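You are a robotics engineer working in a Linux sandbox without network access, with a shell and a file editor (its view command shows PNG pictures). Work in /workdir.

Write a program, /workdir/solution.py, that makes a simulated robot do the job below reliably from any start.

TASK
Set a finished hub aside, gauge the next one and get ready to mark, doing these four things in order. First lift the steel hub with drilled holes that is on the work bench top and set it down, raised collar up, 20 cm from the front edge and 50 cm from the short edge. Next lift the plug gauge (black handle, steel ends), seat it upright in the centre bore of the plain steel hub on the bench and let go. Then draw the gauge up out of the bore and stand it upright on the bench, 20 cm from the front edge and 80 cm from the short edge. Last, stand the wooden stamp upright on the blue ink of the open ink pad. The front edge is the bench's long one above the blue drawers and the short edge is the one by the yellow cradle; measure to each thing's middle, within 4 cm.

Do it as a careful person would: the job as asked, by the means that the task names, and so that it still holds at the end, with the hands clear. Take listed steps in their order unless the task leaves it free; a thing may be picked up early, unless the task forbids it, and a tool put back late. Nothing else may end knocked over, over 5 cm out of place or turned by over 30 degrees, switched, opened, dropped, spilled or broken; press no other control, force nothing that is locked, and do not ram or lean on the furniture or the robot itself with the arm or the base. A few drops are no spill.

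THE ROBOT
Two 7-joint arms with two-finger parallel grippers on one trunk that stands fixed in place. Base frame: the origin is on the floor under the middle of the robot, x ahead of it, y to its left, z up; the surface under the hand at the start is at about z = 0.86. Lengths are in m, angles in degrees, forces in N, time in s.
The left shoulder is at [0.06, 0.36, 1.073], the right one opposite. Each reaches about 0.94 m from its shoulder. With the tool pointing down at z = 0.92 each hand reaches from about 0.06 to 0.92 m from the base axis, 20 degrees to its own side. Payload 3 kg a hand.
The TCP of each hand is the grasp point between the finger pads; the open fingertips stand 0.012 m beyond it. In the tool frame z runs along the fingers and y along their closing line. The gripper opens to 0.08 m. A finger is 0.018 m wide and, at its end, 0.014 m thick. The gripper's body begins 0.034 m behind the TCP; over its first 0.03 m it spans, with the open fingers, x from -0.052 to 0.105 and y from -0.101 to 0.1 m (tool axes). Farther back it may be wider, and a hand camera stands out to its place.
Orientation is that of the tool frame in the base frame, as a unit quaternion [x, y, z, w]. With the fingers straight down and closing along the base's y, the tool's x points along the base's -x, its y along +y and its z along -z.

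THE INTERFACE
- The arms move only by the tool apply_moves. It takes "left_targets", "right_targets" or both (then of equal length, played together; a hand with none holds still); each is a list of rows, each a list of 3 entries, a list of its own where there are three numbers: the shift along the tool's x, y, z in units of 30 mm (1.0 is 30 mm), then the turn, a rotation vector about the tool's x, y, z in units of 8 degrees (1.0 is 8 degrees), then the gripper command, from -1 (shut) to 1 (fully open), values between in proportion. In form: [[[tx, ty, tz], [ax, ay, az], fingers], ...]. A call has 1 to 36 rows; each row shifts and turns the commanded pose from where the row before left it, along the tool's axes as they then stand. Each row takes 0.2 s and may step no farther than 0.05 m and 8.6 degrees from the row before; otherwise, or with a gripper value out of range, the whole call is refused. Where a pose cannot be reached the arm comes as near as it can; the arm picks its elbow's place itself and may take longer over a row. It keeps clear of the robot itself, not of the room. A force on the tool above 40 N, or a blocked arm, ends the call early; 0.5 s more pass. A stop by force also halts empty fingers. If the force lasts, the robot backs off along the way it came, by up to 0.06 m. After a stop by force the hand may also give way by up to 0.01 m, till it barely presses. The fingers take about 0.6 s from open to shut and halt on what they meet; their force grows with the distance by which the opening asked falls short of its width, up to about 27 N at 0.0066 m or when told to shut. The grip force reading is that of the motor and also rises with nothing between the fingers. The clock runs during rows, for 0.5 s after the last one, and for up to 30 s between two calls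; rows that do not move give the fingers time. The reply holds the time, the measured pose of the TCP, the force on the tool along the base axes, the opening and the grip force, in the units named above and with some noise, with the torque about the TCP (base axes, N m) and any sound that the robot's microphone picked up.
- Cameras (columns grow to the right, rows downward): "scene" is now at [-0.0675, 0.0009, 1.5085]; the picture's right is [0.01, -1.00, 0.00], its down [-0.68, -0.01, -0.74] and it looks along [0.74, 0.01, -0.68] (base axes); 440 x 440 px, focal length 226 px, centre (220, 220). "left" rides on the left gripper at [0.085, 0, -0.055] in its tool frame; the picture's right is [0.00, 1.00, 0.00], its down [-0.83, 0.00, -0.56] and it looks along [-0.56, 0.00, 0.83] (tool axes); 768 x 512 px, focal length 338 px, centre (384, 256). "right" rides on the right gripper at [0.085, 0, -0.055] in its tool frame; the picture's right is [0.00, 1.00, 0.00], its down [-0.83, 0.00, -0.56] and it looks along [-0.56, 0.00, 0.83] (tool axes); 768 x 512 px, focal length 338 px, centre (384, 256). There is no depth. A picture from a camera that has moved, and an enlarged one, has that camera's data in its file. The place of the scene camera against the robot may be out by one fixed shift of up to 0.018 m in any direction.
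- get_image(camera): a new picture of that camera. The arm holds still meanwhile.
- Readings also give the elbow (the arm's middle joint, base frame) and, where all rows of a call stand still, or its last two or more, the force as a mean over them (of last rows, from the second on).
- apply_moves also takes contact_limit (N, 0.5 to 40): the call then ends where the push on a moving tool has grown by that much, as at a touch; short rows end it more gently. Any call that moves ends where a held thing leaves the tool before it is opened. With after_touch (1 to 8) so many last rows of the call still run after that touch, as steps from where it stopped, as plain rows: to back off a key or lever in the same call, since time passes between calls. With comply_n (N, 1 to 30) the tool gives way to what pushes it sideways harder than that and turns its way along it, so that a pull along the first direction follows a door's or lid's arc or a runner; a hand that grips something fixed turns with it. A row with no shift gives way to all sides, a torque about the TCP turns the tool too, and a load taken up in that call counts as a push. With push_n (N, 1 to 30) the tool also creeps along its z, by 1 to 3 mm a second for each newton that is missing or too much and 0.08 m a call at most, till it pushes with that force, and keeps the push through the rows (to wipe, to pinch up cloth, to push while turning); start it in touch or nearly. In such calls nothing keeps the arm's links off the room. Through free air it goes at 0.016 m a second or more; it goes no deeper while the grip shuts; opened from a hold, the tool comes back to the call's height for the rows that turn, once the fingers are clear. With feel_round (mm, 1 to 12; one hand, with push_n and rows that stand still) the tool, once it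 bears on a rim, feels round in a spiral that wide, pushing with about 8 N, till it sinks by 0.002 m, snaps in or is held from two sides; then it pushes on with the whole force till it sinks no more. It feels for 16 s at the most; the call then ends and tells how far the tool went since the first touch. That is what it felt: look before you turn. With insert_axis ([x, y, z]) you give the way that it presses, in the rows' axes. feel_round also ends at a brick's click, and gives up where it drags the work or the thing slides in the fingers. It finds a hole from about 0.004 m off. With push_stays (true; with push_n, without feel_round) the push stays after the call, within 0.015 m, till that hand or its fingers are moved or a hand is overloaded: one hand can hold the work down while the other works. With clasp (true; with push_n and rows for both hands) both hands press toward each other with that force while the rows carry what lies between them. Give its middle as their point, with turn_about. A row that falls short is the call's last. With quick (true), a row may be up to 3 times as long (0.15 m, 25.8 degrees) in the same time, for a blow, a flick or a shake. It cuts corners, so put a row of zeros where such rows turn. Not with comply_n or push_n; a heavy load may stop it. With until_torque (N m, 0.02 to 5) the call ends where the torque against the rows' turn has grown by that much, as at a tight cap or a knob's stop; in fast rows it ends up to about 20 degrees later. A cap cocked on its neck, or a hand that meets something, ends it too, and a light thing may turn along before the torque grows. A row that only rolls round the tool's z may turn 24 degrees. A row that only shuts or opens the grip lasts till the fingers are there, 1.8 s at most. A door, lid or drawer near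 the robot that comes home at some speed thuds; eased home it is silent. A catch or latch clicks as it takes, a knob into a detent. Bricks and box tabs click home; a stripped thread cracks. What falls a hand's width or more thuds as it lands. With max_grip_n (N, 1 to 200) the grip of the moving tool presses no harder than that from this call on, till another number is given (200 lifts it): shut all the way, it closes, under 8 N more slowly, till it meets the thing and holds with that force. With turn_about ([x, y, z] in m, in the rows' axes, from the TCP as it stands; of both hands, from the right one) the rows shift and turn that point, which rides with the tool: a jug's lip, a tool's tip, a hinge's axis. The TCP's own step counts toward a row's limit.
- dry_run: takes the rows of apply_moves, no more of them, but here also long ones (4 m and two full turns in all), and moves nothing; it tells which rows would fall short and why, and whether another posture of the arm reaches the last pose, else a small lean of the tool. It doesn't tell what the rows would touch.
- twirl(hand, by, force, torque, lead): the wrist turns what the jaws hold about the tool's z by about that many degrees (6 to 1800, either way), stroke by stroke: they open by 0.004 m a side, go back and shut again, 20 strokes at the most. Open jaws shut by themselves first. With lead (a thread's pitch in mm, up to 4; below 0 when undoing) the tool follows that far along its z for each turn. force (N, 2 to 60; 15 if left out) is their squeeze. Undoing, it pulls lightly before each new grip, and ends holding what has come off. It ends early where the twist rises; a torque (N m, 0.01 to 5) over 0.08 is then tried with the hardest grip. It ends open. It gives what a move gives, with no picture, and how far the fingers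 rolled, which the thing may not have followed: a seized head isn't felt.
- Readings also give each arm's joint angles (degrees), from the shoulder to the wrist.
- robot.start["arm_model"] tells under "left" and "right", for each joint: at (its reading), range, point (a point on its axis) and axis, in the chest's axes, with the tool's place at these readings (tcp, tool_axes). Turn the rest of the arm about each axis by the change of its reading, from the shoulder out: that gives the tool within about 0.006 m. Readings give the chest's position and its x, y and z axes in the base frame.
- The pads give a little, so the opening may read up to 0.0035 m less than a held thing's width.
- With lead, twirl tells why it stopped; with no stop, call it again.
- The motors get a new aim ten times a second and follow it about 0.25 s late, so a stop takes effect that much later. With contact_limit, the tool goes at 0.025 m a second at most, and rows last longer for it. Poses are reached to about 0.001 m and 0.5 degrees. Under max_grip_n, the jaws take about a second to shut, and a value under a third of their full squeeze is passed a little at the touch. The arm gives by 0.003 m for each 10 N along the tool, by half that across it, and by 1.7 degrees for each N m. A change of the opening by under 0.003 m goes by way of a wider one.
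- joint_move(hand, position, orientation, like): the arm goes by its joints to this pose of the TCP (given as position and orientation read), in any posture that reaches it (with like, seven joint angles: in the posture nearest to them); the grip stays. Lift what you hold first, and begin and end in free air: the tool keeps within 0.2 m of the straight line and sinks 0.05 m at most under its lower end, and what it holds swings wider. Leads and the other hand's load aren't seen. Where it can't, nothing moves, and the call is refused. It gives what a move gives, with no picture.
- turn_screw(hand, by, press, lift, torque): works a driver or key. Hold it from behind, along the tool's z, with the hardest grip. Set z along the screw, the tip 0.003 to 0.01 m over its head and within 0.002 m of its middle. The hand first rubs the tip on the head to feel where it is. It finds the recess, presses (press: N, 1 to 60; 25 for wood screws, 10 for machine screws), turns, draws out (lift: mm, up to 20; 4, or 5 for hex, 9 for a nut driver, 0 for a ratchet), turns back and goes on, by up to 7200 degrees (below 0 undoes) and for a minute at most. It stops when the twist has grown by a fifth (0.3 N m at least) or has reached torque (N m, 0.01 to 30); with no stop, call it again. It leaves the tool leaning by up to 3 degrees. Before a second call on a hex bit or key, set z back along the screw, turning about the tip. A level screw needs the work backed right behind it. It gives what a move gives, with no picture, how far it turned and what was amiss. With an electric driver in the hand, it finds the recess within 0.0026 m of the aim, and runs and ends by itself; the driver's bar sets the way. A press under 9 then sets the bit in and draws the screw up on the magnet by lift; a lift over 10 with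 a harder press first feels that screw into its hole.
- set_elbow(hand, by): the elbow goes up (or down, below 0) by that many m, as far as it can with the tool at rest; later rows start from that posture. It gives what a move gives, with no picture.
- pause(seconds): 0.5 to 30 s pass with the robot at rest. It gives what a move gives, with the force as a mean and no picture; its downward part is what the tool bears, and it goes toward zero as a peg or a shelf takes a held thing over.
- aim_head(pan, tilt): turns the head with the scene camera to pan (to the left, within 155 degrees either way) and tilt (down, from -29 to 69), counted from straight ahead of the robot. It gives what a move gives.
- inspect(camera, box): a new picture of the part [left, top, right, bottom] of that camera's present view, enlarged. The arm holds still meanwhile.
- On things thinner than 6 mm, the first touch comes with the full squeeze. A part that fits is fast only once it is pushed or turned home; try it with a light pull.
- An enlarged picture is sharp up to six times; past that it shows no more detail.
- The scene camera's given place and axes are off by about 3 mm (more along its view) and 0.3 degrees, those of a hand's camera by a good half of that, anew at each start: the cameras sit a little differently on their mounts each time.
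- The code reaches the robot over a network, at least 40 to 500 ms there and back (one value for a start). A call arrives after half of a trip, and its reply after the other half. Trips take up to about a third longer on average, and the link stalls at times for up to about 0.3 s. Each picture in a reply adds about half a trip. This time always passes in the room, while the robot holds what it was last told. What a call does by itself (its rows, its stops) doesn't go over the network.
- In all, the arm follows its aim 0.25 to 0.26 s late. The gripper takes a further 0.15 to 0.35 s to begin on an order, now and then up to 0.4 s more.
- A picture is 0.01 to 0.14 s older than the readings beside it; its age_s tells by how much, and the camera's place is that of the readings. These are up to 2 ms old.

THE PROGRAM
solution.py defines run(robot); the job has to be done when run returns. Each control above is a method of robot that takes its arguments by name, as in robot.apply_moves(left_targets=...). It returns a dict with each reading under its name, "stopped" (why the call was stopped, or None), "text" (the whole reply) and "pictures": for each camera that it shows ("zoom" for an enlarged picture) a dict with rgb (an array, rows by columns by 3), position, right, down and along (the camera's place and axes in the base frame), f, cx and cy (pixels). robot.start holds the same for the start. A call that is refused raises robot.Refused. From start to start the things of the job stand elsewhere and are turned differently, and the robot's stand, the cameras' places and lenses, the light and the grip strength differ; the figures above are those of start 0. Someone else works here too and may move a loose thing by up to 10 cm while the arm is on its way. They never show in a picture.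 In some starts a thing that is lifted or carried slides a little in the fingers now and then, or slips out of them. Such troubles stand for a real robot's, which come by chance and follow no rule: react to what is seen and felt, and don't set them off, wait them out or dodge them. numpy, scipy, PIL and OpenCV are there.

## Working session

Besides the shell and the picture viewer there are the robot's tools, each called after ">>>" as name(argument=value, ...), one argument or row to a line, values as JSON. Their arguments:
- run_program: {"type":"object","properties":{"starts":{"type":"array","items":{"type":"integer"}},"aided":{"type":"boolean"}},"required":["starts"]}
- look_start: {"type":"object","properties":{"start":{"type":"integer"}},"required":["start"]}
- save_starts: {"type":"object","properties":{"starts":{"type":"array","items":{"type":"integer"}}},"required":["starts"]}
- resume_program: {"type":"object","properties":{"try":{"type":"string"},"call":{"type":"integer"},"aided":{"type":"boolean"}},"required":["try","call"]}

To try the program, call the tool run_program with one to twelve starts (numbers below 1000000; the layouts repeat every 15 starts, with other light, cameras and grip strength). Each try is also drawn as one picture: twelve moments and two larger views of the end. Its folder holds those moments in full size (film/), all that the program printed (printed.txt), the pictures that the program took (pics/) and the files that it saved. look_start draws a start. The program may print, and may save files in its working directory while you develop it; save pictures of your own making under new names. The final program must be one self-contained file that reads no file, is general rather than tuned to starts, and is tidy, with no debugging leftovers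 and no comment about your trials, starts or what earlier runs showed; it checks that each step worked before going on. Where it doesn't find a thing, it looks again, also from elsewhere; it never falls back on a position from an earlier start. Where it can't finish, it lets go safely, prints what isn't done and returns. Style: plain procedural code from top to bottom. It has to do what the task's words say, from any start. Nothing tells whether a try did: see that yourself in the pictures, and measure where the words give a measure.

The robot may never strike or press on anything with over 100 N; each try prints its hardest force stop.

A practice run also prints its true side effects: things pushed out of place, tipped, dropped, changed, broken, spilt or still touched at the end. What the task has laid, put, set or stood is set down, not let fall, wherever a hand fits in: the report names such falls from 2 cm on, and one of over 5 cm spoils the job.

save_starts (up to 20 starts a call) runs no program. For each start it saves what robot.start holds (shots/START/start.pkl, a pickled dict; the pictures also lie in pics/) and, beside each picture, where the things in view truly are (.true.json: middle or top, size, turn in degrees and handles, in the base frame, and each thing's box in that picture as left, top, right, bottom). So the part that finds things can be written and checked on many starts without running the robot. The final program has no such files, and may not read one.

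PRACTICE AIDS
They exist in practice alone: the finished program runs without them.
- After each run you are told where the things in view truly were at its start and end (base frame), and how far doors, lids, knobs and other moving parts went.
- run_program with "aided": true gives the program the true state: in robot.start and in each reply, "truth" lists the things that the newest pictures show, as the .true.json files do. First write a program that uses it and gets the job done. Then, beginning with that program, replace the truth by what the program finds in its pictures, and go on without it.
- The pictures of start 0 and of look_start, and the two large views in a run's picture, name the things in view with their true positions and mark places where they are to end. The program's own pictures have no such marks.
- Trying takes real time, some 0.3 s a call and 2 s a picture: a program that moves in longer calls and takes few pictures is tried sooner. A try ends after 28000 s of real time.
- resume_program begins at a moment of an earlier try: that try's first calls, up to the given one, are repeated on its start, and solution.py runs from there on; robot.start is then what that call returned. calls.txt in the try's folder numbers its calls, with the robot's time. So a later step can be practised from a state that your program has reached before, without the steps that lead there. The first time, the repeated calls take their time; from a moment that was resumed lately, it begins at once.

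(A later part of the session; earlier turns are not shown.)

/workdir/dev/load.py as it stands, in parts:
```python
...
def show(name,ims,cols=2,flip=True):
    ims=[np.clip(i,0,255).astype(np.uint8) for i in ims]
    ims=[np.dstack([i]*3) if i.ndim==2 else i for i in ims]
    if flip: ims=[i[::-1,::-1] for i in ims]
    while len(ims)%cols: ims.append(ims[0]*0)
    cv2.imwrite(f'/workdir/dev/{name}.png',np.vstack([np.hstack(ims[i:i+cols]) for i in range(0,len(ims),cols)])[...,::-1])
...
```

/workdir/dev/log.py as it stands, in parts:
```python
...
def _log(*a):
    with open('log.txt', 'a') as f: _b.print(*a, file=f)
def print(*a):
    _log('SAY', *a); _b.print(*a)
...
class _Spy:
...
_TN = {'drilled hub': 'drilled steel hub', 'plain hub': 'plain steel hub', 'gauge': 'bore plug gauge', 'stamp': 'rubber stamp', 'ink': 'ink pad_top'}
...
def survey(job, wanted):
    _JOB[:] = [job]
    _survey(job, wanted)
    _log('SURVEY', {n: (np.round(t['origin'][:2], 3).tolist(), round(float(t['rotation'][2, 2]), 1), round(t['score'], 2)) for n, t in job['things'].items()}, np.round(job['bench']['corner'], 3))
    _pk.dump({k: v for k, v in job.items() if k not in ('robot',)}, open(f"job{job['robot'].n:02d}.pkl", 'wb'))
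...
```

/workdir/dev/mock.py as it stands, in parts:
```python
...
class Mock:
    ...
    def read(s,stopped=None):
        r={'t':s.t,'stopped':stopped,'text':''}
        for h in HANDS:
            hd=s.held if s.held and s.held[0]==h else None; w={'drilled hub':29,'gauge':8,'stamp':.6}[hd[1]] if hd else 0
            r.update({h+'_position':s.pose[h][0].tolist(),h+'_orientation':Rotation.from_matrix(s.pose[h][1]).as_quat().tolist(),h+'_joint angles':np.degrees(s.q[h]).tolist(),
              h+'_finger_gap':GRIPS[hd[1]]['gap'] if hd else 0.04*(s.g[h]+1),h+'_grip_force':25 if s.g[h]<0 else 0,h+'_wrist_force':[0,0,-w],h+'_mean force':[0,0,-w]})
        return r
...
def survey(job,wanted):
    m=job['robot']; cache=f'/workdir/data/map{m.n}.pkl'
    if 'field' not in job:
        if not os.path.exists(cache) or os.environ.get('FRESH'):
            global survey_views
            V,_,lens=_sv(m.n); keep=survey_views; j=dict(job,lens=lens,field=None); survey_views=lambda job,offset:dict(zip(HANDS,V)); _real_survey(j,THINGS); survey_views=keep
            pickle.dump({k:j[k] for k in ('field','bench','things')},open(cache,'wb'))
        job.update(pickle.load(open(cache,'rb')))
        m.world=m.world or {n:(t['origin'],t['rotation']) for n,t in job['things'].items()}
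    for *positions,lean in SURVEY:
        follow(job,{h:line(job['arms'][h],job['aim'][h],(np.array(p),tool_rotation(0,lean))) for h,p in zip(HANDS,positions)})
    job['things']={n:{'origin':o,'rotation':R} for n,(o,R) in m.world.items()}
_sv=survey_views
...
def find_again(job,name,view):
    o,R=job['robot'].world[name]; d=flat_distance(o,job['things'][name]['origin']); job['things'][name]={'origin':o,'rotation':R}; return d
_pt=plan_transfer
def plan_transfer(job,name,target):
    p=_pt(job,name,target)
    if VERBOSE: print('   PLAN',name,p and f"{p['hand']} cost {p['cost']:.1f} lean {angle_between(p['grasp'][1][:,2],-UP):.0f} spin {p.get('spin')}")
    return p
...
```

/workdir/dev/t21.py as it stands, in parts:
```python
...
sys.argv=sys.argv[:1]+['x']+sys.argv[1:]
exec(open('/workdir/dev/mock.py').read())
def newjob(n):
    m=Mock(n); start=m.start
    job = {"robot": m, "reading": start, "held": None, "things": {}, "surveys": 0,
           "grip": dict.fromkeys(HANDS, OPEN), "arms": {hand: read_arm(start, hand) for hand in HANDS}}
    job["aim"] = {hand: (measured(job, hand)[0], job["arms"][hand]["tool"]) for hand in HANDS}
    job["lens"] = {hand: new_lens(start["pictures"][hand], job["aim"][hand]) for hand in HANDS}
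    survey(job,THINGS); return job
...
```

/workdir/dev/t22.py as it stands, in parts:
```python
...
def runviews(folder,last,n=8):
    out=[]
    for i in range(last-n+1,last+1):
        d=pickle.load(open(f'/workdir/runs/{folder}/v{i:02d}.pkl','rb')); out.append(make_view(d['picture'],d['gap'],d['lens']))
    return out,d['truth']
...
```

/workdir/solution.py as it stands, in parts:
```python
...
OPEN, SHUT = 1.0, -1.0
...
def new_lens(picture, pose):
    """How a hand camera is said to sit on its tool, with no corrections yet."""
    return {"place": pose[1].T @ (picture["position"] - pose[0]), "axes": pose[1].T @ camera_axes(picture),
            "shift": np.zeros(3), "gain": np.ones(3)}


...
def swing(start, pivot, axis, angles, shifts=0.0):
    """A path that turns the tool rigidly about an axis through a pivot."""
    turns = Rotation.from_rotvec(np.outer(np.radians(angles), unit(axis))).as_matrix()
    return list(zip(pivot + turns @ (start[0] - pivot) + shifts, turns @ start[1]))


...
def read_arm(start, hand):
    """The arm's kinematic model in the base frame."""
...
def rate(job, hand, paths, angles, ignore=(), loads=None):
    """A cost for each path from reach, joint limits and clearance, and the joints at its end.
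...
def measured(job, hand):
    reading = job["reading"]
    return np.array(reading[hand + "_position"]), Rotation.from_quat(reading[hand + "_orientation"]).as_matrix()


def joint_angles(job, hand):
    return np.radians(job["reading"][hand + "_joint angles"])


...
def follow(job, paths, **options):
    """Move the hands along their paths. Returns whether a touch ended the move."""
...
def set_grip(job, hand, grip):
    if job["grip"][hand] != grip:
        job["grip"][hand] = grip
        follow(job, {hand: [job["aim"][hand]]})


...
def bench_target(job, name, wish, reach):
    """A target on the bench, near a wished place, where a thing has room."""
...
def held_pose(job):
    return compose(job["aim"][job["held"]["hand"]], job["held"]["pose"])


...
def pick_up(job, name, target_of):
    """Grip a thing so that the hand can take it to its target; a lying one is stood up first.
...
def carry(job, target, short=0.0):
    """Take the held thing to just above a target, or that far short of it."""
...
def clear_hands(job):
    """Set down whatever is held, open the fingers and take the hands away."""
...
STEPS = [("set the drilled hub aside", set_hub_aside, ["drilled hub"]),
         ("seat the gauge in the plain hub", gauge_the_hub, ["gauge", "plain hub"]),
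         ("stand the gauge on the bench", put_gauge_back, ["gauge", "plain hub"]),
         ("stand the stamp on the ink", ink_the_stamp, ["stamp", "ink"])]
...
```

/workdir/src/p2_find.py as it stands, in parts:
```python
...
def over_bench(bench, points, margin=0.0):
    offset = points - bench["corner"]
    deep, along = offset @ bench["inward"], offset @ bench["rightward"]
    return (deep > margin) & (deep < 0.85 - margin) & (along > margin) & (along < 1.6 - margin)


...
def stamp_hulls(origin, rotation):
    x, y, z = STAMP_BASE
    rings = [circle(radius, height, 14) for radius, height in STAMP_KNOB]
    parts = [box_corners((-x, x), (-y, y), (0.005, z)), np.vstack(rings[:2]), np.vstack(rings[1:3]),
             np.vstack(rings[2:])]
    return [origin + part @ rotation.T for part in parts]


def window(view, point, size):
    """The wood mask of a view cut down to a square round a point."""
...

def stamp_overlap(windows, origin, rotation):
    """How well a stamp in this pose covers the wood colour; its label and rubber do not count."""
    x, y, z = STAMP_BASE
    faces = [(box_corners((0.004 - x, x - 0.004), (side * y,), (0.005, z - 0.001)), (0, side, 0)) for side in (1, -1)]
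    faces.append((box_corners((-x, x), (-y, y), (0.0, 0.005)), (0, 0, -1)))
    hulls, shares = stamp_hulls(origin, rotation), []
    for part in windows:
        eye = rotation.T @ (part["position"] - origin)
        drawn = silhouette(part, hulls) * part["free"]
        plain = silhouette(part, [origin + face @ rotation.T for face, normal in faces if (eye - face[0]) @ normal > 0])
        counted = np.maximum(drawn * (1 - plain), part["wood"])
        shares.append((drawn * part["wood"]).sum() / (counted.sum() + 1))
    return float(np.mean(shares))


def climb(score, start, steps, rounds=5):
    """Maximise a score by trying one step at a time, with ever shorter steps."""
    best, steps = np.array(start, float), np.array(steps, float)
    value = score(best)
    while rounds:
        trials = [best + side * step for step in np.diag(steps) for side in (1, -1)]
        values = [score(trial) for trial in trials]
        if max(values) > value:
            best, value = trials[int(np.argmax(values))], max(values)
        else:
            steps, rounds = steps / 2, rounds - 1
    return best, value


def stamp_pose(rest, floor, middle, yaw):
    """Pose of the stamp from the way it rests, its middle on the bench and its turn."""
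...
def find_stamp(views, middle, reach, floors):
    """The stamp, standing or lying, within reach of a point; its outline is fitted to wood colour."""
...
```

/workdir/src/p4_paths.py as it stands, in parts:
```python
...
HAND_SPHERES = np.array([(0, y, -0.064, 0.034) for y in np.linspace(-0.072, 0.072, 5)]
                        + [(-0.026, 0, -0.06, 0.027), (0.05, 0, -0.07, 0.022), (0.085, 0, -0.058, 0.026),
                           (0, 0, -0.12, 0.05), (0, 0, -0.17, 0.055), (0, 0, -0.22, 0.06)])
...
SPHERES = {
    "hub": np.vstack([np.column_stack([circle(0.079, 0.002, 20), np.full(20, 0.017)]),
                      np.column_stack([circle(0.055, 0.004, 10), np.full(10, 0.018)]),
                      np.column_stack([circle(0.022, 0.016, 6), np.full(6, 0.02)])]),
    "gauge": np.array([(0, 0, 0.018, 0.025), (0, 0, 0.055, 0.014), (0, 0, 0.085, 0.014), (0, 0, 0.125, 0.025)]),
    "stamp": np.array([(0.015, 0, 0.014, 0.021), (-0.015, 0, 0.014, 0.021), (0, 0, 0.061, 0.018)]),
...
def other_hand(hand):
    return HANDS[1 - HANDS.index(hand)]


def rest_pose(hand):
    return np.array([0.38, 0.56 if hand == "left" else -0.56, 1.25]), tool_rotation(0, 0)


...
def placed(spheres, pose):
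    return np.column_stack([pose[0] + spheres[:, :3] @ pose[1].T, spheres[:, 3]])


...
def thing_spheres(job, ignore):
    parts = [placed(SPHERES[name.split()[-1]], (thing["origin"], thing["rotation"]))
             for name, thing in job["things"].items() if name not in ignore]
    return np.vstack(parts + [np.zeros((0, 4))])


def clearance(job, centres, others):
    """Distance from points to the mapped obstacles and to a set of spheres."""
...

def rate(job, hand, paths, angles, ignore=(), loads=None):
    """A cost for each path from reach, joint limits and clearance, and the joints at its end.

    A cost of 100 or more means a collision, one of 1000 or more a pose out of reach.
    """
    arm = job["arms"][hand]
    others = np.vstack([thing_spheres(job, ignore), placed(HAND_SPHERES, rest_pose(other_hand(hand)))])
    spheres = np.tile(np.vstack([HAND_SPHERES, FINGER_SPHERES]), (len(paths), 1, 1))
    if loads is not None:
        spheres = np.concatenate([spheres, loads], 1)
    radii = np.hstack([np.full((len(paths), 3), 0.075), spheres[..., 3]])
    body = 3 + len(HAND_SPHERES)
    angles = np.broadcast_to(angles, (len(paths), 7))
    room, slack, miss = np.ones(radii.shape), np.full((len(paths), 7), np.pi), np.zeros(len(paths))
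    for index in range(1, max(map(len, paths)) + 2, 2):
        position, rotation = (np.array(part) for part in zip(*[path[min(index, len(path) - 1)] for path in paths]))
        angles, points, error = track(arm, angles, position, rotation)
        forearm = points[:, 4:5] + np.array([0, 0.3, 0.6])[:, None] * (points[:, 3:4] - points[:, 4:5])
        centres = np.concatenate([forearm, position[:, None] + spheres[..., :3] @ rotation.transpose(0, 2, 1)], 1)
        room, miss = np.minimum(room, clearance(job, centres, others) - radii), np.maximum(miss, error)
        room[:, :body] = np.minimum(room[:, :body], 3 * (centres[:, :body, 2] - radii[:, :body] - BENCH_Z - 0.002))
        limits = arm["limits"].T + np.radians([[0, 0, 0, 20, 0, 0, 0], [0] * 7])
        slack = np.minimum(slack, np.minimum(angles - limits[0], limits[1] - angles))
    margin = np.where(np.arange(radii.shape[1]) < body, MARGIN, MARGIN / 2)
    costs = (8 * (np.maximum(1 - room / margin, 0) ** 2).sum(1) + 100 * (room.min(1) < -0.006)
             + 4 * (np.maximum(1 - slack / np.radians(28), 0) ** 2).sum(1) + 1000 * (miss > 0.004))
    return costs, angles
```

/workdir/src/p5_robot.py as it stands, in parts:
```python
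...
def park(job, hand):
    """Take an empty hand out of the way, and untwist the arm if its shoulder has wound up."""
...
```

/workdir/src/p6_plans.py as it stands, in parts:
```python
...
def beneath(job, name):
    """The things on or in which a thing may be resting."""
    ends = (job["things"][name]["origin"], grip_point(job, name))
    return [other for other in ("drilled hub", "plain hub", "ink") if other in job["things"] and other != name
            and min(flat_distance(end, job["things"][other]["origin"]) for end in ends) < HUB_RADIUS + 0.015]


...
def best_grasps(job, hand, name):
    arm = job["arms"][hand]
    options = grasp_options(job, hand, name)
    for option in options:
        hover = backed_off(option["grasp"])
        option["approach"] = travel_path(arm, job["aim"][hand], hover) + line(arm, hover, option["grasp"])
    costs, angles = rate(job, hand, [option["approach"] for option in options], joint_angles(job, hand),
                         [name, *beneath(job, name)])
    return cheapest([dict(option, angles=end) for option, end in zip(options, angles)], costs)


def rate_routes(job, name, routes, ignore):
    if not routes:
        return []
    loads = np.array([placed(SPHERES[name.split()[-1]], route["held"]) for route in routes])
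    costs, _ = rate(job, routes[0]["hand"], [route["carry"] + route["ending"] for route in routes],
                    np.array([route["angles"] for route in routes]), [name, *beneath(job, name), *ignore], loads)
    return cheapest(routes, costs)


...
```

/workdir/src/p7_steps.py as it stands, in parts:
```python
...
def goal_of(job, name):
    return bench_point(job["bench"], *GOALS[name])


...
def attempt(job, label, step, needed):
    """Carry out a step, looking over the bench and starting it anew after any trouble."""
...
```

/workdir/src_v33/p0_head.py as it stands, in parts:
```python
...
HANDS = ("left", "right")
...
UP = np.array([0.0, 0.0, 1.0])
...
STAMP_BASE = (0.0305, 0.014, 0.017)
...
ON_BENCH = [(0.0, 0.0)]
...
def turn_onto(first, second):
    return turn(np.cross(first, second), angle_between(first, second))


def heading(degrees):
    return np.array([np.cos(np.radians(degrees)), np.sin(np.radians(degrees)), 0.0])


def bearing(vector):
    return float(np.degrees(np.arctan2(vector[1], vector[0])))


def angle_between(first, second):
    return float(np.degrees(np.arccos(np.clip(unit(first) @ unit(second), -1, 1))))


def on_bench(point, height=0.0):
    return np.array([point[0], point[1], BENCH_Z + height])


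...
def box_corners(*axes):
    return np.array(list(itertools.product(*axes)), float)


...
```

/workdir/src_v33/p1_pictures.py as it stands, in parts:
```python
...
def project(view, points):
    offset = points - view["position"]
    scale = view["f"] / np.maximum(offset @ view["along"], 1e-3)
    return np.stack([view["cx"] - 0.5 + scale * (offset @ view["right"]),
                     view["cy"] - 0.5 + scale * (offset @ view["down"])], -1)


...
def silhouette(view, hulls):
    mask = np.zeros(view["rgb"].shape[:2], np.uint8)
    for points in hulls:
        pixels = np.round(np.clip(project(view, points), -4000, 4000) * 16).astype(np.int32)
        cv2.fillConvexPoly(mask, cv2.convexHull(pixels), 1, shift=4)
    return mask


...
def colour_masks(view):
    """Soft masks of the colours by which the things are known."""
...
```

```bash
cd /workdir && python3 - <<'E'
s=open('dev/mock.py').read()
s=s.replace("j=dict(job,lens=lens,field=None); survey_views=lambda job,offset:dict(zip(HANDS,V))","j=dict(job,lens=lens,field=None,surveys=1); survey_views=lambda job,offset:dict(zip(HANDS,[v[:1]+v for v in V]))")
s=s.replace("spin {p.get('spin')}","{p.get('raising','')}")
s=s.replace("{'origin':o,'rotation':R} for n","{'origin':o,'rotation':R,'floors':[(0,0)]} for n").replace("job['things'][name]={'origin':o,'rotation':R}","job['things'][name]={'origin':o,'rotation':R,'floors':[(0,0)]}")
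open('dev/mock.py','w').write(s)
E
cat > dev/t24.py <<'E'
exec(open('/workdir/dev/t21.py').read().split("if __name__")[0])
VERBOSE=False
name=sys.argv[2]; rng=np.random.default_rng(int(sys.argv[3]))
for n in map(int,sys.argv[4:]):
    job=newjob(n); 
    for h in HANDS: park(job,h)
    T=job['things']; T['drilled hub']['origin']=goal_of(job,'drilled hub'); home=T[name]['origin']
    if name=='stamp': T['gauge']['origin']=goal_of(job,'gauge'); ends=[(home,T['ink']['origin'])]
    else: ends=[(home,T['plain hub']['origin']),(T['plain hub']['origin'],goal_of(job,'gauge'))]
    out=[]
    for k in range(4):
        a,b=ends[k%len(ends)]
        for _ in range(200):
            p=a+(b-a)*rng.uniform(0,0.8)+rng.normal(0,0.025,3); yaw=rng.uniform(0,360)
            o,R=stamp_pose('on side',(0,0),p,yaw) if name=='stamp' else (on_bench(p,0.0229),turn_onto(UP,heading(yaw)))
            sp=placed(SPHERES[name],(o,R))
            if (clearance(job,sp[:,:3],thing_spheres(job,[name]))-sp[:,3]).min()>0.003 and over_bench(job['bench'],o,0.04): break
        T[name]={'origin':o,'rotation':R,'floors':[(0,0)]}
        t0=time.time(); pl=plan_transfer(job,name,None)
        out.append(f"({o[0]:.2f},{o[1]:.2f}) ax{bearing(R[:,2]):.0f} "+(f"{pl['hand'][0]} c{pl['cost']:.0f} L{angle_between(pl['grasp'][1][:,2],-UP):.0f}" if pl else 'NONE')+f" {time.time()-t0:.0f}s")
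    print(n,' | '.join(out),flush=True)
E
(python3 dev/t24.py stamp 1 0 1 2 3 4 8 10 13 > /tmp/a.txt 2>&1 & python3 dev/t24.py gauge 1 0 1 2 3 4 5 6 7 8 9 10 11 12 13 14 > /tmp/b.txt 2>&1; wait); cat /tmp/a.txt /tmp/b.txt
```

```text
0 (0.47,-0.29) ax22 l c2 L5 32s | (0.46,-0.20) ax-80 r c2 L15 19s | (0.46,-0.39) ax19 r c7 L45 16s | (0.44,-0.27) ax4 l c2 L5 22s
1 (0.52,-0.25) ax80 l c5 L5 15s | (0.57,-0.24) ax-149 r c7 L5 28s | (0.54,-0.23) ax-103 r c4 L5 15s | (0.59,-0.29) ax122 r c4 L15 31s
2 (0.38,-0.22) ax-131 l c5 L45 7s | (0.31,-0.25) ax92 l c3 L15 17s | (0.35,-0.22) ax-94 r c8 L45 8s | (0.45,-0.24) ax-160 l c9 L5 20s
3 (0.49,-0.27) ax71 l c2 L15 18s | (0.43,-0.22) ax112 r c1 L45 15s | (0.54,-0.22) ax174 l c2 L45 33s | (0.53,-0.22) ax-63 r c2 L5 20s
4 (0.38,-0.16) ax-33 r c3 L15 19s | (0.42,-0.23) ax-21 l c2 L5 18s | (0.50,-0.29) ax-163 l c2 L45 21s | (0.44,-0.27) ax-47 r c3 L5 14s
8 (0.51,-0.29) ax5 r c4 L5 15s | (0.55,-0.22) ax128 r c3 L5 17s | (0.53,-0.18) ax49 r c21 L25 5s | (0.54,-0.17) ax77 l c56 L5 2s
10 (0.64,-0.01) ax-42 r c4 L45 10s | (0.70,-0.11) ax-116 r c3 L45 17s | (0.69,-0.18) ax-57 r c26 L5 3s | (0.62,-0.17) ax-167 l c2 L45 39s
13 (0.54,-0.29) ax36 l c7 L15 14s | (0.56,-0.27) ax-102 r c2 L15 11s | (0.52,-0.34) ax112 r c17 L5 17s | (0.60,-0.30) ax117 r c2 L45 19s
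0 (0.78,0.03) ax112 l c8 L25 1s | (0.56,-0.04) ax109 r c0 L35 1s | (0.76,0.03) ax94 l c6 L45 1s | (0.54,-0.05) ax-99 r c7 L25 1s
1 (0.78,-0.05) ax88 NONE 1s | (0.62,-0.11) ax-180 r c1 L35 1s | (0.75,0.07) ax-178 l c2 L35 1s | (0.63,-0.11) ax54 l c1 L25 1s
2 (0.83,-0.09) ax-4 NONE 0s | (0.50,-0.05) ax137 r c0 L35 1s | (0.80,-0.16) ax103 NONE 0s | (0.53,-0.01) ax6 l c19 L5 1s
3 (0.68,0.05) ax161 r c2 L35 1s | (0.66,-0.00) ax-158 l c2 L25 1s | (0.62,0.09) ax57 l c1 L15 1s | (0.62,0.01) ax-102 l c1 L15 1s
4 (0.56,0.01) ax69 l c1 L25 1s | (0.53,-0.12) ax43 l c1 L25 1s | (0.56,-0.03) ax95 r c1 L15 1s | (0.61,-0.15) ax-142 NONE 0s
5 (0.64,0.04) ax139 r c0 L35 1s | (0.59,-0.03) ax22 l c13 L15 1s | (0.63,0.02) ax48 l c1 L15 0s | (0.57,-0.04) ax-77 r c40 L25 1s
6 (0.63,0.06) ax126 r c0 L35 1s | (0.68,-0.03) ax-162 l c2 L15 1s | (0.77,-0.05) ax-12 NONE 0s | (0.71,-0.11) ax-158 r c3 L25 1s
7 (0.62,0.03) ax-126 l c0 L35 1s | (0.52,-0.08) ax-130 l c1 L25 1s | (0.52,0.10) ax-153 l c0 L35 1s | (0.55,-0.06) ax-91 r c27 L5 0s
8 (0.66,-0.19) ax19 r c5 L5 0s | (0.64,-0.22) ax-117 r c2 L25 0s | (0.64,-0.17) ax-130 r c1 L25 1s | (0.63,-0.15) ax61 r c2 L5 1s
9 (0.81,-0.03) ax-3 NONE 0s | (0.67,-0.03) ax158 r c0 L35 1s | (0.77,-0.00) ax94 l c2 L35 0s | (0.77,-0.07) ax151 r c3 L35 1s
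10 (0.91,0.05) ax-47 NONE 0s | (0.72,-0.10) ax152 r c1 L35 1s | (0.91,-0.06) ax-30 NONE 0s | (0.64,-0.01) ax142 r c4 L35 1s
11 (0.56,0.07) ax151 r c1 L25 1s | (0.64,0.09) ax-102 r c2 L25 1s | (0.61,0.14) ax-96 l c0 L25 0s | (0.63,0.15) ax-98 l c1 L25 1s
12 (0.77,0.15) ax64 l c2 L5 0s | (0.58,-0.02) ax77 l c1 L15 1s | (0.77,0.10) ax32 NONE 0s | (0.61,-0.03) ax-165 l c5 L5 1s
13 (0.70,-0.09) ax-179 r c1 L35 1s | (0.59,-0.05) ax-165 l c0 L35 1s | (0.67,-0.07) ax-7 NONE 0s | (0.57,-0.10) ax-5 r c2 L5 0s
14 (0.85,-0.03) ax121 NONE 1s | (0.55,-0.04) ax134 r c0 L35 1s | (0.85,0.06) ax-8 NONE 0s | (0.59,-0.08) ax100 r c1 L25 1s
```

```bash
cd /workdir && cat > dev/exp13.py <<'E'

def topple(job, name, rng):
    def target_of(): return bench_target(job, name, on_bench(job['things'][name]['origin'] + jitter), 0.1)
    jitter = rng.normal(0, 0.05, 3)
    hand = pick_up(job, name, target_of); tg = target_of(); carry(job, tg)
    arm = job['arms'][hand]
    for _ in range(30):
        foot = held_pose(job)[0]; ax = heading(rng.uniform(0, 360))
        if name == 'stamp': ax = held_pose(job)[1][:, 0] * rng.choice([-1, 1])
        path = swing(job['aim'][hand], foot, ax, np.linspace(3, 36, 12), -np.linspace(0, 0.008, 12)[:, None] * UP)
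        if rate(job, hand, [path], joint_angles(job, hand), [name])[0][0] < 15: break
    follow(job, {hand: path}); job['things'][name] = {'origin': on_bench(foot), 'rotation': np.eye(3)}
    job['held'] = None; set_grip(job, hand, OPEN); follow(job, {hand: [job['aim'][hand]] * 6}); clear_hands(job)
def run(robot):
    np.set_printoptions(suppress=True, precision=3, linewidth=200)
    robot = _Spy(robot); start = robot.start
    job = {"robot": robot, "reading": start, "held": None, "things": {}, "surveys": 0,
           "grip": dict.fromkeys(HANDS, OPEN), "arms": {hand: read_arm(start, hand) for hand in HANDS}}
    job["aim"] = {hand: (measured(job, hand)[0], job["arms"][hand]["tool"]) for hand in HANDS}
    job["lens"] = {hand: new_lens(start["pictures"][hand], job["aim"][hand]) for hand in HANDS}
    attempt(job, *STEPS[0][:3]); rng = np.random.default_rng(int(start['left_position'][0] * 1e4))
    for name, step in (('gauge', 2), ('stamp', 3)) * 2:
        _log('=== TOPPLE', name); topple(job, name, rng); survey(job, [name])
        print(name, 'lying at', job['things'][name]['origin'], job['things'][name]['rotation'][:, 2], robot.truth[_TN[name]])
        print('ok', attempt(job, *STEPS[step][:3])); clear_hands(job)
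E
cat src/p*.py dev/log.py dev/exp13.py > solution.py; python -m py_compile solution.py
```

```text
(no output)
```

>>> run_program(
  starts=[16],
  aided=true,
)

```text
start 16: the program ran to its end; ended at 946 s after 357 calls; force stops 0; side effects: none; picture: runs/037_start16/film.png
truly, at the start (base frame, m): drilled steel hub middle [0.736, 0.253, 0.877], turned -172.0 degrees; work bench top [0.79, -0.3, 0.86], turned -90.0 degrees; bore plug gauge middle [0.786, 0.044, 0.93], turned -93.0 degrees; hub bore top [0.753, -0.224, 0.86], turned 64.0 degrees; rubber stamp middle [0.555, -0.226, 0.899], turned 116.0 degrees; ink pad top [0.496, -0.422, 0.874], turned -21.0 degrees; ink pad middle [0.509, -0.388, 0.868], turned -21.0 degrees; plain steel hub middle [0.753, -0.224, 0.877], turned 104.0 degrees; left bench drawer middle [0.541, 0.2, 0.731], slid to 0.0 (shut 0.0, open 0.34)
truly, at the end (base frame, m): drilled steel hub middle [0.572, 0.269, 0.877], turned -172.0 degrees; work bench top [0.79, -0.3, 0.86], turned -90.0 degrees; bore plug gauge middle [0.57, -0.03, 0.93], turned -28.0 degrees; hub bore top [0.753, -0.224, 0.86], turned 64.0 degrees; rubber stamp middle [0.492, -0.426, 0.913], turned 160.0 degrees; ink pad top [0.493, -0.426, 0.874], turned -22.0 degrees; ink pad middle [0.506, -0.393, 0.868], turned -22.0 degrees
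truly, parts that move: left bench drawer slides from 0 (shut) to 340 (open) mm: 0 at the start, 0 to 0 on the way, 0 at the end; small spray bottle trigger turns from 0 (shut) to 20 (open) degrees: -0 at the start, -0 to -0 on the way, -0 at the end; right bench drawer slides from 0 (shut) to 340 (open) mm: 0 at the start, 0 to 0 on the way, 0 at the end; feeder index button slides from 0 (shut) to 4 (open) mm: -0 at the start, -0 to -0 on the way, -0 at the end; mark button slides from 0 (shut) to 4 (open) mm: -0 at the start, -0 to -0 on the way, -0 at the end; reset button slides from 0 (shut) to 4 (open) mm: -0 at the start, -0 to -0 on the way, -0 at the end; fixture clamp switch turns from 0 (shut) to 90 (open) degrees: 0 at the start, 0 to 0 on the way, 0 at the end; main switch turns from 0 (shut) to 90 (open) degrees: 90 at the start, 90 to 90 on the way, 90 at the end
gauge lying at [0.749 0.037 0.883] [-0.998 -0.07   0.   ] ([0.68, 0.031, 0.883], -88.0, 90)
ok True
stamp lying at [ 0.536 -0.234  0.874] [0.898 0.438 0.035] ([0.572, -0.218, 0.876], 116.0, 89)
ok True
gauge lying at [0.62  0.006 0.883] [-0.242  0.97   0.   ] ([0.603, 0.073, 0.883], 13.0, 90)
ok True
stamp lying at [ 0.591 -0.468  0.874] [0.342 0.939 0.035] ([0.605, -0.433, 0.876], 161.0, 89)
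Trying to stand the stamp on the ink: the fingers met something on their way to the stamp
Trying to stand the stamp on the ink: the fingers met something on their way to the stamp
ok True
```

```bash
cd /workdir && awk '/TOPPLE/{c++} /^SURVEY/{if(c) p=1} /TOPPLE/{p=0} p&&(c==1||c==4)' runs/037_start16/log.txt | grep -v "n=[12] " | cut -c1-165 | head -120
```

```text
SURVEY {'drilled hub': ([0.571, 0.269], 1.0, 0.43), 'plain hub': ([0.748, -0.222], 1.0, 0.41), 'gauge': ([0.749, 0.037], 0.0, np.float64(1.33)), 'stamp': ([0.554, -0
SAY gauge lying at [0.749 0.037 0.883] [-0.998 -0.07   0.   ] ([0.68, 0.031, 0.883], -88.0, 90)
   #66 t=173.5 r n=13  [ 380.5 -559.1 1250.3] F[ 0.  -0.7  0.2] gap 80.1 N0  
PLAN gauge left cost 1.5 lean 35 cam 4 q[ 40  27 -11 117 -65  16 -84]
   #68 t=181.5 l n=36  [ 541.3   31.7 1154.6] F[0.4 0.2 0.7] gap 80.0 N0  
   #69 t=184.3 l n=11  [544.8  22.7 986.8] F[-0.2  0.2 -0.5] gap 80.0 N0  
  SEE v26 gauge [0.75  0.039 0.883] moved 3.0 score 1.34 err [70.2  8.3]
   #71 t=186.6 l n=6  [585.9  28.4 931. ] F[ 0.3 -0.3 -0.3] gap 80.0 N0  
  SEE v27 gauge [0.75  0.039 0.883] moved 0.5 score 1.31 err [70.5  8. ]
   #73 t=190.6 l n=11 8 [620.   29.4 882.6] F[ 0.  -0.5  0.7] gap 80.0 N0  
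   #75 t=200.0 l n=36  [ 751.1   48.5 1002.2] F[ 0.8  0.3 -8.5] gap 45.9 N33  
   #76 t=202.0 l n=6  [ 748.9   62.9 1001.9] F[ 0.1 -0.7 -9. ] gap 45.9 N33  
      TRUTH bore plug gauge ([0.68, 0.031, 0.883], -88.0, 90) -> ([0.75, 0.05, 0.943], 3.0, 12)
  HELD v28 gauge shift [  2.4 -27.    3.2] tilt 11.4 err [-0.9  2.4 -1.1] ([0.75, 0.05, 0.943], 3.0, 12)
   #79 t=205.7 l n=4  [ 749.1   62.9 1013.2] F[-0.3  0.2 -7.7] gap 45.9 N33  
   #80 t=207.1 l n=4  [ 750.7   37.3 1016.2] F[-0.3 -0.4 -7.9] gap 45.9 N32  
   #81 t=209.7 l n=15 5 [750.9  37.8 991. ] F[ 0.7  0.2 -6.7] gap 45.9 N33 TOUCH10 
   #84 t=215.8 l n=17  [ 743.9  137.1 1108.7] F[-0.6 -0.1  0.5] gap 79.8 N0  
      TRUTH bore plug gauge ([0.75, 0.05, 0.943], 3.0, 12) -> ([0.752, 0.036, 0.93], 2.0, 0)
  SEE v29 gauge [0.75  0.039 0.86 ] moved 3.7 score 1.58 err [-2.   2.8]
PLAN gauge left cost 0.0 lean 20 cam 155 q[19 33  7 90 -6 37  4]
   #87 t=228.1 l n=27  [ 716.2   53.5 1093.8] F[0.1 0.5 0. ] gap 79.8 N0  
  SEE v30 gauge [0.75  0.036 0.86 ] moved 2.9 score 1.60 err [-1.6 -0. ]
   #89 t=230.3 l n=6  [ 734.3   43.7 1036.8] F[0.2 0.5 0.3] gap 79.8 N0  
  SEE v31 gauge [0.751 0.036 0.86 ] moved 0.5 score 1.31 err [-1.1  0.1]
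   #91 t=233.9 l n=10 8 [751.1  35.7 990.1] F[-0.6  0.4  0.6] gap 79.8 N0  
   #94 t=239.7 l n=15  [ 570.9  -30.1 1016.2] F[ 0.1 -0.7 -8.3] gap 46.1 N34  
      TRUTH bore plug gauge ([0.752, 0.036, 0.93], 2.0, 0) -> ([0.571, -0.03, 0.956], 2.0, 0)
  HELD v32 gauge shift [ 1.9 -0.7  2.1] tilt 2.1 err [-2.9  1.   2.1] ([0.571, -0.03, 0.956], 2.0, 0)
   #97 t=244.9 l n=15 5 [574.4 -32.  991.1] F[ 0.7  0.3 -6.7] gap 46.1 N34 TOUCH10 
   #100 t=250.1 l n=13  [ 545.1  -18.6 1106.5] F[-1.3 -0.2 -0.1] gap 79.8 N0  
      TRUTH bore plug gauge ([0.571, -0.03, 0.956], 2.0, 0) -> ([0.571, -0.03, 0.93], 2.0, 0)
  SEE v33 gauge [ 0.57  -0.029  0.86 ] moved 0.6 score 1.65 err [-1.4  0.5]
SAY ok True
   #102 t=256.1 l n=25  [ 383.3  560.5 1250.2] F[0.3 0.2 0.5] gap 79.8 N0  
SURVEY {'drilled hub': ([0.571, 0.269], 1.0, 0.45), 'plain hub': ([0.748, -0.222], 1.0, 0.4), 'gauge': ([0.569, -0.03], 1.0, np.float64(1.53)), 'stamp': ([0.591, -0.
SAY stamp lying at [ 0.591 -0.468  0.874] [0.342 0.939 0.035] ([0.605, -0.433, 0.876], 161.0, 89)
   #265 t=690.8 l n=13  [ 381.1  560.9 1250.9] F[ 0.3  0.1 -0.6] gap 80.2 N0  
PLAN stamp right cost 0.5 lean 45 cam -110 q[  6  28   0 111 -42  71 -38]
   #267 t=698.7 r n=36  [ 646.5 -317.5  980.2] F[-0.1  0.4 -0.5] gap 79.9 N0  
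  SEE v86 stamp [ 0.59  -0.471  0.874] moved 2.5 score 0.91 err [-15.2 -37.8]
   #269 t=701.6 r n=7  [ 624.9 -373.1  925.5] F[-0.7  0.4  0.7] gap 79.9 N0  
  SEE v87 stamp [ 0.591 -0.469  0.874] moved 2.1 score 0.92 err [-13.9 -36.1]
   #271 t=706.4 r n=12 8 [ 611.6 -411.   882.9] F[ 1.5 -0.8  1.9] gap 79.9 N0 TOUCH12 
SAY Trying to stand the stamp on the ink: the fingers met something on their way to the stamp
   #272 t=710.3 r n=17  [ 648.2 -315.8  999.9] F[ 0.3 -0.1  1. ] gap 79.9 N0  
   #273 t=717.1 r n=31  [ 378.4 -559.8 1249.3] F[-0.6 -0.2 -1.1] gap 79.9 N0  
      TRUTH ink pad_top ([0.496, -0.422, 0.874], -21.0, None) -> ([0.495, -0.424, 0.874], -21.0, None)
SURVEY {'drilled hub': ([0.571, 0.269], 1.0, 0.56), 'plain hub': ([0.75, -0.221], 1.0, 0.49), 'gauge': ([0.569, -0.03], 1.0, np.float64(1.53)), 'stamp': ([0.592, -0.
   #289 t=763.6 l n=11  [ 381.1  560.1 1249.8] F[ 0.1  0.4 -0.4] gap 80.2 N0  
PLAN stamp right cost 13.4 lean 5 cam 87 q[-17  18  12 127 -15  37  99]
   #291 t=771.0 r n=34  [ 610.5 -406.5  966.2] F[ 0.5  0.9 -0.6] gap 79.9 N0  
  SEE v98 stamp [ 0.615 -0.408  0.894] moved 66.0 score 0.90 err [ 9.7 24.7]
PLAN stamp right cost 3.4 lean 25 cam -123 q[ -10   14   -3  133   48   33 -111]
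   #295 t=788.1 r n=36  [ 562.8 -486.2 1149.5] F[ 0.1 -0.2 -0.6] gap 79.9 N0  
   #296 t=791.6 r n=15  [ 557.2 -496.2  982.9] F[-0.2  0.6  0.1] gap 79.9 N0  
  SEE v99 stamp [ 0.592 -0.467  0.874] moved 63.2 score 0.93 err [-13.4 -34.1]
PLAN stamp right cost 0.5 lean 45 cam -110 q[ -5  29  13 110 -47  74 -35]
   #300 t=810.7 r n=31  [ 647.2 -316.1  980.6] F[-0.5  0.  -1. ] gap 79.9 N0  
  SEE v100 stamp [ 0.59  -0.469  0.874] moved 2.6 score 0.90 err [-14.8 -36.3]
   #302 t=813.8 r n=7  [ 625.9 -370.4  925. ] F[ 0.3  0.3 -0.1] gap 79.9 N0  
  SEE v101 stamp [ 0.591 -0.469  0.874] moved 0.9 score 0.92 err [-14.  -36.5]
   #304 t=819.2 r n=12 8 [ 611.3 -412.4  883. ] F[0.1 0.4 1.7] gap 79.9 N0 TOUCH12 
SAY Trying to stand the stamp on the ink: the fingers met something on their way to the stamp
   #305 t=823.2 r n=17  [ 646.6 -316.2 1000. ] F[-0.1 -0.3 -0.6] gap 79.9 N0  
   #306 t=830.0 r n=31  [ 379.4 -559.8 1248.7] F[0.1 0.4 0.8] gap 79.9 N0  
      TRUTH ink pad_top ([0.495, -0.424, 0.874], -21.0, None) -> ([0.494, -0.426, 0.874], -22.0, None)
SURVEY {'drilled hub': ([0.571, 0.269], 1.0, 0.49), 'plain hub': ([0.749, -0.221], 1.0, 0.42), 'gauge': ([0.569, -0.029], 1.0, np.float64(1.51)), 'stamp': ([0.592, -
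   #322 t=876.4 l n=12  [ 381.7  559.3 1249.3] F[-0.8 -0.4  0. ] gap 80.2 N0  
PLAN stamp right cost 13.6 lean 35 cam -138 q[-18  33  23 103 -33  79 -22]
   #324 t=882.7 r n=28  [ 665.5 -362.2  985.7] F[-0.6 -0.3 -0.5] gap 79.9 N0  
  SEE v112 stamp [ 0.591 -0.469  0.874] moved 1.0 score 0.93 err [-14.  -36.4]
   #326 t=885.8 r n=6  [ 635.7 -391.6  926.5] F[ 1.2 -0.1 -0.1] gap 79.9 N0  
  SEE v113 stamp [ 0.591 -0.47   0.874] moved 0.4 score 0.93 err [-13.6 -36.7]
   #328 t=890.8 r n=11 8 [ 611.1 -413.8  880.5] F[1.1 0.8 3.8] gap 79.9 N0  
   #330 t=899.1 r n=32  [ 586.  -485.4  949.5] F[-0.2 -0.1  0. ] gap 29.7 N34  
      TRUTH rubber stamp ([0.605, -0.433, 0.876], 161.0, 89) -> ([0.584, -0.483, 0.929], 160.0, 10)
  HELD v114 stamp shift [-0. -0.  0.] tilt 0.4 err [3.  1.6 0.6] ([0.584, -0.483, 0.929], 160.0, 10)
   #333 t=901.2 r n=4  [ 615.2 -485.3  945.7] F[ 0.5 -0.1 -0.8] gap 29.7 N34  
   #335 t=904.5 r n=15 3 [ 616.  -486.2  924. ] F[ 0.9 -1.3  1.2] gap 29.7 N34 TOUCH9 
   #338 t=911.0 r n=19  [ 615.6 -624.6 1024.8] F[-0.1  0.9  0. ] gap 80.0 N0  
      TRUTH rubber stamp ([0.584, -0.483, 0.929], 160.0, 10) -> ([0.61, -0.483, 0.899], 159.0, 0)
  SEE v115 stamp [ 0.61 -0.48  0.86] moved 6.6 score 0.91 err [0.1 2.9]
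PLAN stamp right cost 0.6 lean 15 cam 168 q[-57  15  43 134 -26  22  19]
   #341 t=921.6 r n=36  [ 583.8 -473.4 1028.6] F[-0.9  0.5  1.2] gap 80.0 N0  
  SEE v116 stamp [ 0.611 -0.483  0.86 ] moved 3.1 score 1.00 err [ 0.8 -0.1]
   #344 t=924.9 r n=5  [ 598.9 -481.8  963.7] F[0.  0.3 0. ] gap 80.0 N0  
  SEE v117 stamp [ 0.611 -0.483  0.86 ] moved 0.4 score 0.99 err [ 0.9 -0.5]
   #346 t=928.6 r n=9 8 [ 610.7 -482.5  919.6] F[0.  0.7 0.2] gap 80.0 N0  
   #349 t=933.2 r n=12  [ 492.2 -421.4  952.4] F[ 0.3  0.7 -0.8] gap 30.0 N34  
      TRUTH rubber stamp ([0.61, -0.483, 0.899], 159.0, 0) -> ([0.491, -0.421, 0.932], 160.0, 0)
  HELD v118 stamp shift [ 0.  0. -0.] tilt 0.3 err [ 1.7 -0.3 -0.2] ([0.491, -0.421, 0.932], 160.0, 0)
  SEE v118 ink [ 0.493 -0.426  0.874] moved 4.5 score 0.64 err [ 0.1 -0. ]
   #352 t=936.8 r n=12 3 [ 493.5 -425.4  933.8] F[0.1 0.3 0.9] gap 29.9 N34 TOUCH8 
   #355 t=942.5 r n=13  [ 466.8 -420.4 1046.6] F[ 0.1 -0.4  0.7] gap 79.9 N0  
      TRUTH rubber stamp ([0.491, -0.421, 0.932], 160.0, 0) -> ([0.492, -0.426, 0.913], 160.0, 0)
  SEE v119 stamp [ 0.494 -0.426  0.874] moved 0.6 score 0.99 err [1.7 0.1]
  SEE v119 ink [ 0.491 -0.425  0.874] moved 2.8 score 0.65 err [-2.3  1.4]
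SAY ok True
   #357 t=946.0 r n=12  [ 379.5 -561.1 1249.1] F[ 0.   0.1 -0.6] gap 79.9 N0  
```

```bash
cd /workdir && cat > dev/t23.py <<'E'
exec(open('/workdir/dev/t22.py').read().split("if __name__")[0])
ims=[]; P=np.array([0.605,-0.433,0.876])
for i in (98,99,100):
    (v,),tr=runviews('037_start16',i,1)
    f=find_stamp([v],on_bench(P),0.14,ON_BENCH)
    print(i,f and (f['origin']+0.039*f['rotation'][:,2],bearing(f['rotation'][:,2]),f['score']), 'true', stamp_overlap([window(v,P,0.085)],*stamp_pose('on side',(0,0),P-0.004*heading(71),161)))
    c=project(v,P); s=0.075*v['f']/((P-v['position'])@v['along'])
    M=np.array([[200/s,0,200-c[0]*200/s],[0,200/s,200-c[1]*200/s]]); im=cv2.warpAffine(v['image'],M,(400,400))
    w=cv2.warpAffine(colour_masks(v)['wood'],M,(400,400))>0.5
    im[cv2.morphologyEx(w.astype(np.uint8),cv2.MORPH_GRADIENT,np.ones((2,2)))>0]=(0,255,0)
    if f:
        m=cv2.warpAffine(silhouette(v,stamp_hulls(f['origin'],f['rotation'])).astype(np.float32),M,(400,400))>0.5
        im[cv2.morphologyEx(m.astype(np.uint8),cv2.MORPH_GRADIENT,np.ones((2,2)))>0]=(0,0,255)
    ims.append(im)
show('a',ims,cols=3)
E
python3 dev/t23.py
```

```text
98 (array([ 0.5944, -0.4396,  0.8826]), -122.99999999999999, 0.8974850177764893) true 0.8383827209472656
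99 (array([ 0.6049, -0.4305,  0.8754]), 70.0, 0.928595244884491) true 0.8157809972763062
100 (array([ 0.6035, -0.4327,  0.8754]), 70.0, 0.896889865398407) true 0.8519457578659058
```

View /workdir/dev/a.png

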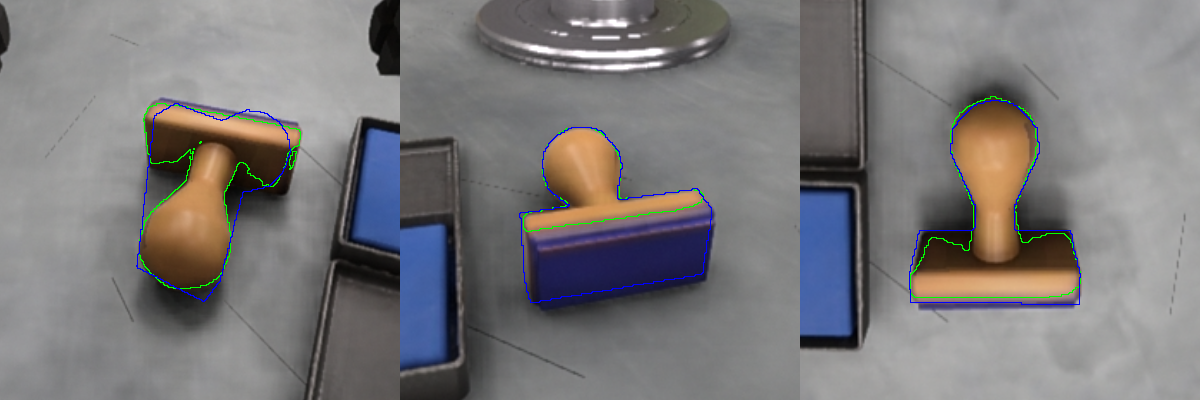

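```bash
cd /workdir && cat > dev/sub.py <<'E'
def sub(p,a,b):
    p='/workdir/src/'+p if '/' not in p else p
    s=open(p).read(); assert s.count(a)==1,(p,a,s.count(a)); open(p,'w').write(s.replace(a,b))
E
python3 - <<'E'
exec(open('/workdir/dev/sub.py').read())
s=open('src/p2_find.py').read(); a=s.index('def stamp_overlap'); b=s.index('def climb')
s=s[:a]+'''def stamp_overlap(windows, origin, rotation):
    """How well a stamp in this pose covers the wood colour. Its long sides may bear a label."""
    x, y, z = STAMP_BASE
    rubber = origin + box_corners((0.001 - x, x - 0.001), (0.001 - y, y - 0.001), (0.0, 0.005)) @ rotation.T
    hulls, shares = stamp_hulls(origin, rotation), []
    for part in windows:
        eye = rotation.T @ (part["position"] - origin)
        label = origin + box_corners((0.004 - x, x - 0.004), (np.copysign(y, eye[1]),), (0.005, z - 0.001)) @ rotation.T
        drawn = silhouette(part, hulls) * part["free"] * (1 - silhouette(part, [rubber] if eye[2] < 0 else []))
        counted = np.maximum(drawn * (1 - silhouette(part, [label] if abs(eye[1]) > y else [])), part["wood"])
        shares.append((drawn * part["wood"]).sum() / (counted.sum() + 1))
    return float(np.mean(shares))


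'''+s[b:]
open('src/p2_find.py','w').write(s)
sub('p4_paths.py','''def rate(job, hand, paths, angles, ignore=(), loads=None):
    """A cost for each path from reach, joint limits and clearance, and the joints at its end.

    A cost of 100 or more means a collision, one of 1000 or more a pose out of reach.
    """
    arm = job["arms"][hand]
    others = np.vstack([thing_spheres(job, ignore), placed(HAND_SPHERES, rest_pose(other_hand(hand)))])
''','''def rate(job, hand, paths, angles, name, supports, loads=None):
    """A cost for each path from reach, joint limits and clearance, and the joints at its end.

    The named thing is the one to be handled; it and the fingers may touch its supports.
    A cost of 100 or more means a collision, one of 1000 or more a pose out of reach.
    """
    arm = job["arms"][hand]
    others = np.vstack([thing_spheres(job, [name]), placed(HAND_SPHERES, rest_pose(other_hand(hand)))])
    untouched = thing_spheres(job, [name, *supports])
''')
sub('p4_paths.py','''        room, miss = np.minimum(room, clearance(job, centres, others) - radii), np.maximum(miss, error)
''','''        distance = np.hstack([clearance(job, centres[:, :body], others), clearance(job, centres[:, body:], untouched)])
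        room, miss = np.minimum(room, distance - radii), np.maximum(miss, error)
''')
sub('p6_plans.py','''                         [name, *beneath(job, name)])''','''                         name, beneath(job, name))''')
sub('p6_plans.py','''[name, *beneath(job, name), *ignore], loads)''','''name, beneath(job, name) + supports, loads)''')
sub('p6_plans.py','def rate_routes(job, name, routes, ignore):','def rate_routes(job, name, routes, supports):')
sub('dev/exp13.py',"joint_angles(job, hand), [name])","joint_angles(job, hand), name, [])")
E
python3 dev/t23.py; (python3 dev/t20.py > /tmp/a.txt 2>&1 &  python3 dev/t22.py | grep stamp > /tmp/b.txt 2>&1; wait); cut -d'|' -f3- /tmp/a.txt; cat /tmp/b.txt
```

```text
98 (array([ 0.6037, -0.4346,  0.8754]), 71.00000000000001, 0.8827028870582581) true 0.8383827209472656
99 (array([ 0.6049, -0.4305,  0.8754]), 70.0, 0.8937058448791504) true 0.7859137654304504
100 (array([ 0.6035, -0.4327,  0.8754]), 70.0, 0.896889865398407) true 0.8519457578659058
 s [ 1.3 -0.9] z0.000 up1 1.03 2.9s | s [ 1.3 -0.9] z0.000 up1 1.03 11.0s
 s [-2.1  0.8] z0.000 up1 1.01 2.8s | s [-2.1  0.8] z0.000 up1 1.01 9.9s
 s [-1.1  0.5] z0.000 up1 0.99 2.8s | s [-1.1  0.5] z0.000 up1 0.99 12.5s
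 s [-0.5 -0.2] z0.000 up1 1.02 1.5s | s [-0.5 -0.2] z0.000 up1 1.02 4.3s
 s [-0.5 -0.4] z0.000 up1 1.02 1.5s | s [-0.5 -0.4] z0.000 up1 1.02 5.9s
 s [-0.8 -1.1] z0.000 up1 1.00 2.5s | s [-0.8 -1.1] z0.000 up1 1.00 7.7s
 s [-0.4  1.1] z0.000 up1 1.02 0.8s | s [-0.4  1.1] z0.000 up1 1.02 2.7s
 s [1.8 0.9] z0.000 up1 1.00 3.3s | s [1.8 0.9] z0.000 up1 1.00 7.9s
 s [-0.2 -0.1] z0.000 up1 0.96 3.4s | s [-0.2 -0.1] z0.000 up1 0.96 12.7s
 s [0.  0.5] z0.000 up1 1.00 2.7s | s [0.  0.5] z0.000 up1 1.00 8.3s
 s [ 0.4 -1.2] z0.000 up1 1.01 4.9s | s [ 0.4 -1.2] z0.000 up1 1.01 15.4s
 s [0.1 0.2] z0.000 up1 1.03 1.4s | s [0.1 0.2] z0.000 up1 1.03 2.9s
 s [-0.5 -0.5] z0.000 up1 1.03 0.8s | s [-0.5 -0.5] z0.000 up1 1.03 2.7s
 s [0.5 1.9] z0.000 up1 1.01 1.7s | s [0.5 1.9] z0.000 up1 1.01 5.4s
 s [-0.7  0.8] z0.000 up1 0.99 1.9s | s [-0.7  0.8] z0.000 up1 0.99 7.1s
  stamp (array([ 0.4327, -0.0993,  0.86  ]), array([0., 0., 1.]), [(0.0, 0.0)], 1.03) 1.4
  stamp (array([ 0.4327, -0.0993,  0.86  ]), array([0., 0., 1.]), [(0.0, 0.0)], 1.03) 4.5
  stamp (array([ 0.4478, -0.1212,  0.874 ]), array([0.8905, 0.4537, 0.0349]), [(0.0, 0.0)], 0.83) 4.0
  stamp (array([ 0.4478, -0.1212,  0.874 ]), array([0.8905, 0.4537, 0.0349]), [(0.0, 0.0)], 0.83) 11.0
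  stamp (array([ 0.448 , -0.1209,  0.874 ]), array([0.8982, 0.4381, 0.0349]), [(0.0, 0.0)], 0.84) 4.1
  stamp (array([ 0.4445, -0.1224,  0.888 ]), array([0.8982, 0.4381, 0.0349]), [(0.014, 0.014)], 0.84) 13.7
  stamp (array([ 0.4489, -0.1208,  0.874 ]), array([0.8824, 0.4692, 0.0349]), [(0.0, 0.0)], 0.83) 1.7
  stamp (array([ 0.4431, -0.1258,  0.888 ]), array([0.8905, 0.4537, 0.0349]), [(0.014, 0.014)], 0.84) 5.5
  stamp (array([ 0.448 , -0.1203,  0.874 ]), array([0.8982, 0.4381, 0.0349]), [(0.0, 0.0)], 0.82) 3.5
  stamp (array([ 0.448 , -0.1203,  0.874 ]), array([0.8982, 0.4381, 0.0349]), [(0.0, 0.0)], 0.82) 10.1
  stamp (array([ 0.4468, -0.0684,  0.86  ]), array([0., 0., 1.]), [(0.0, 0.0)], 1.04) 3.3
  stamp (array([ 0.4468, -0.0684,  0.86  ]), array([0., 0., 1.]), [(0.0, 0.0)], 1.04) 8.4
```

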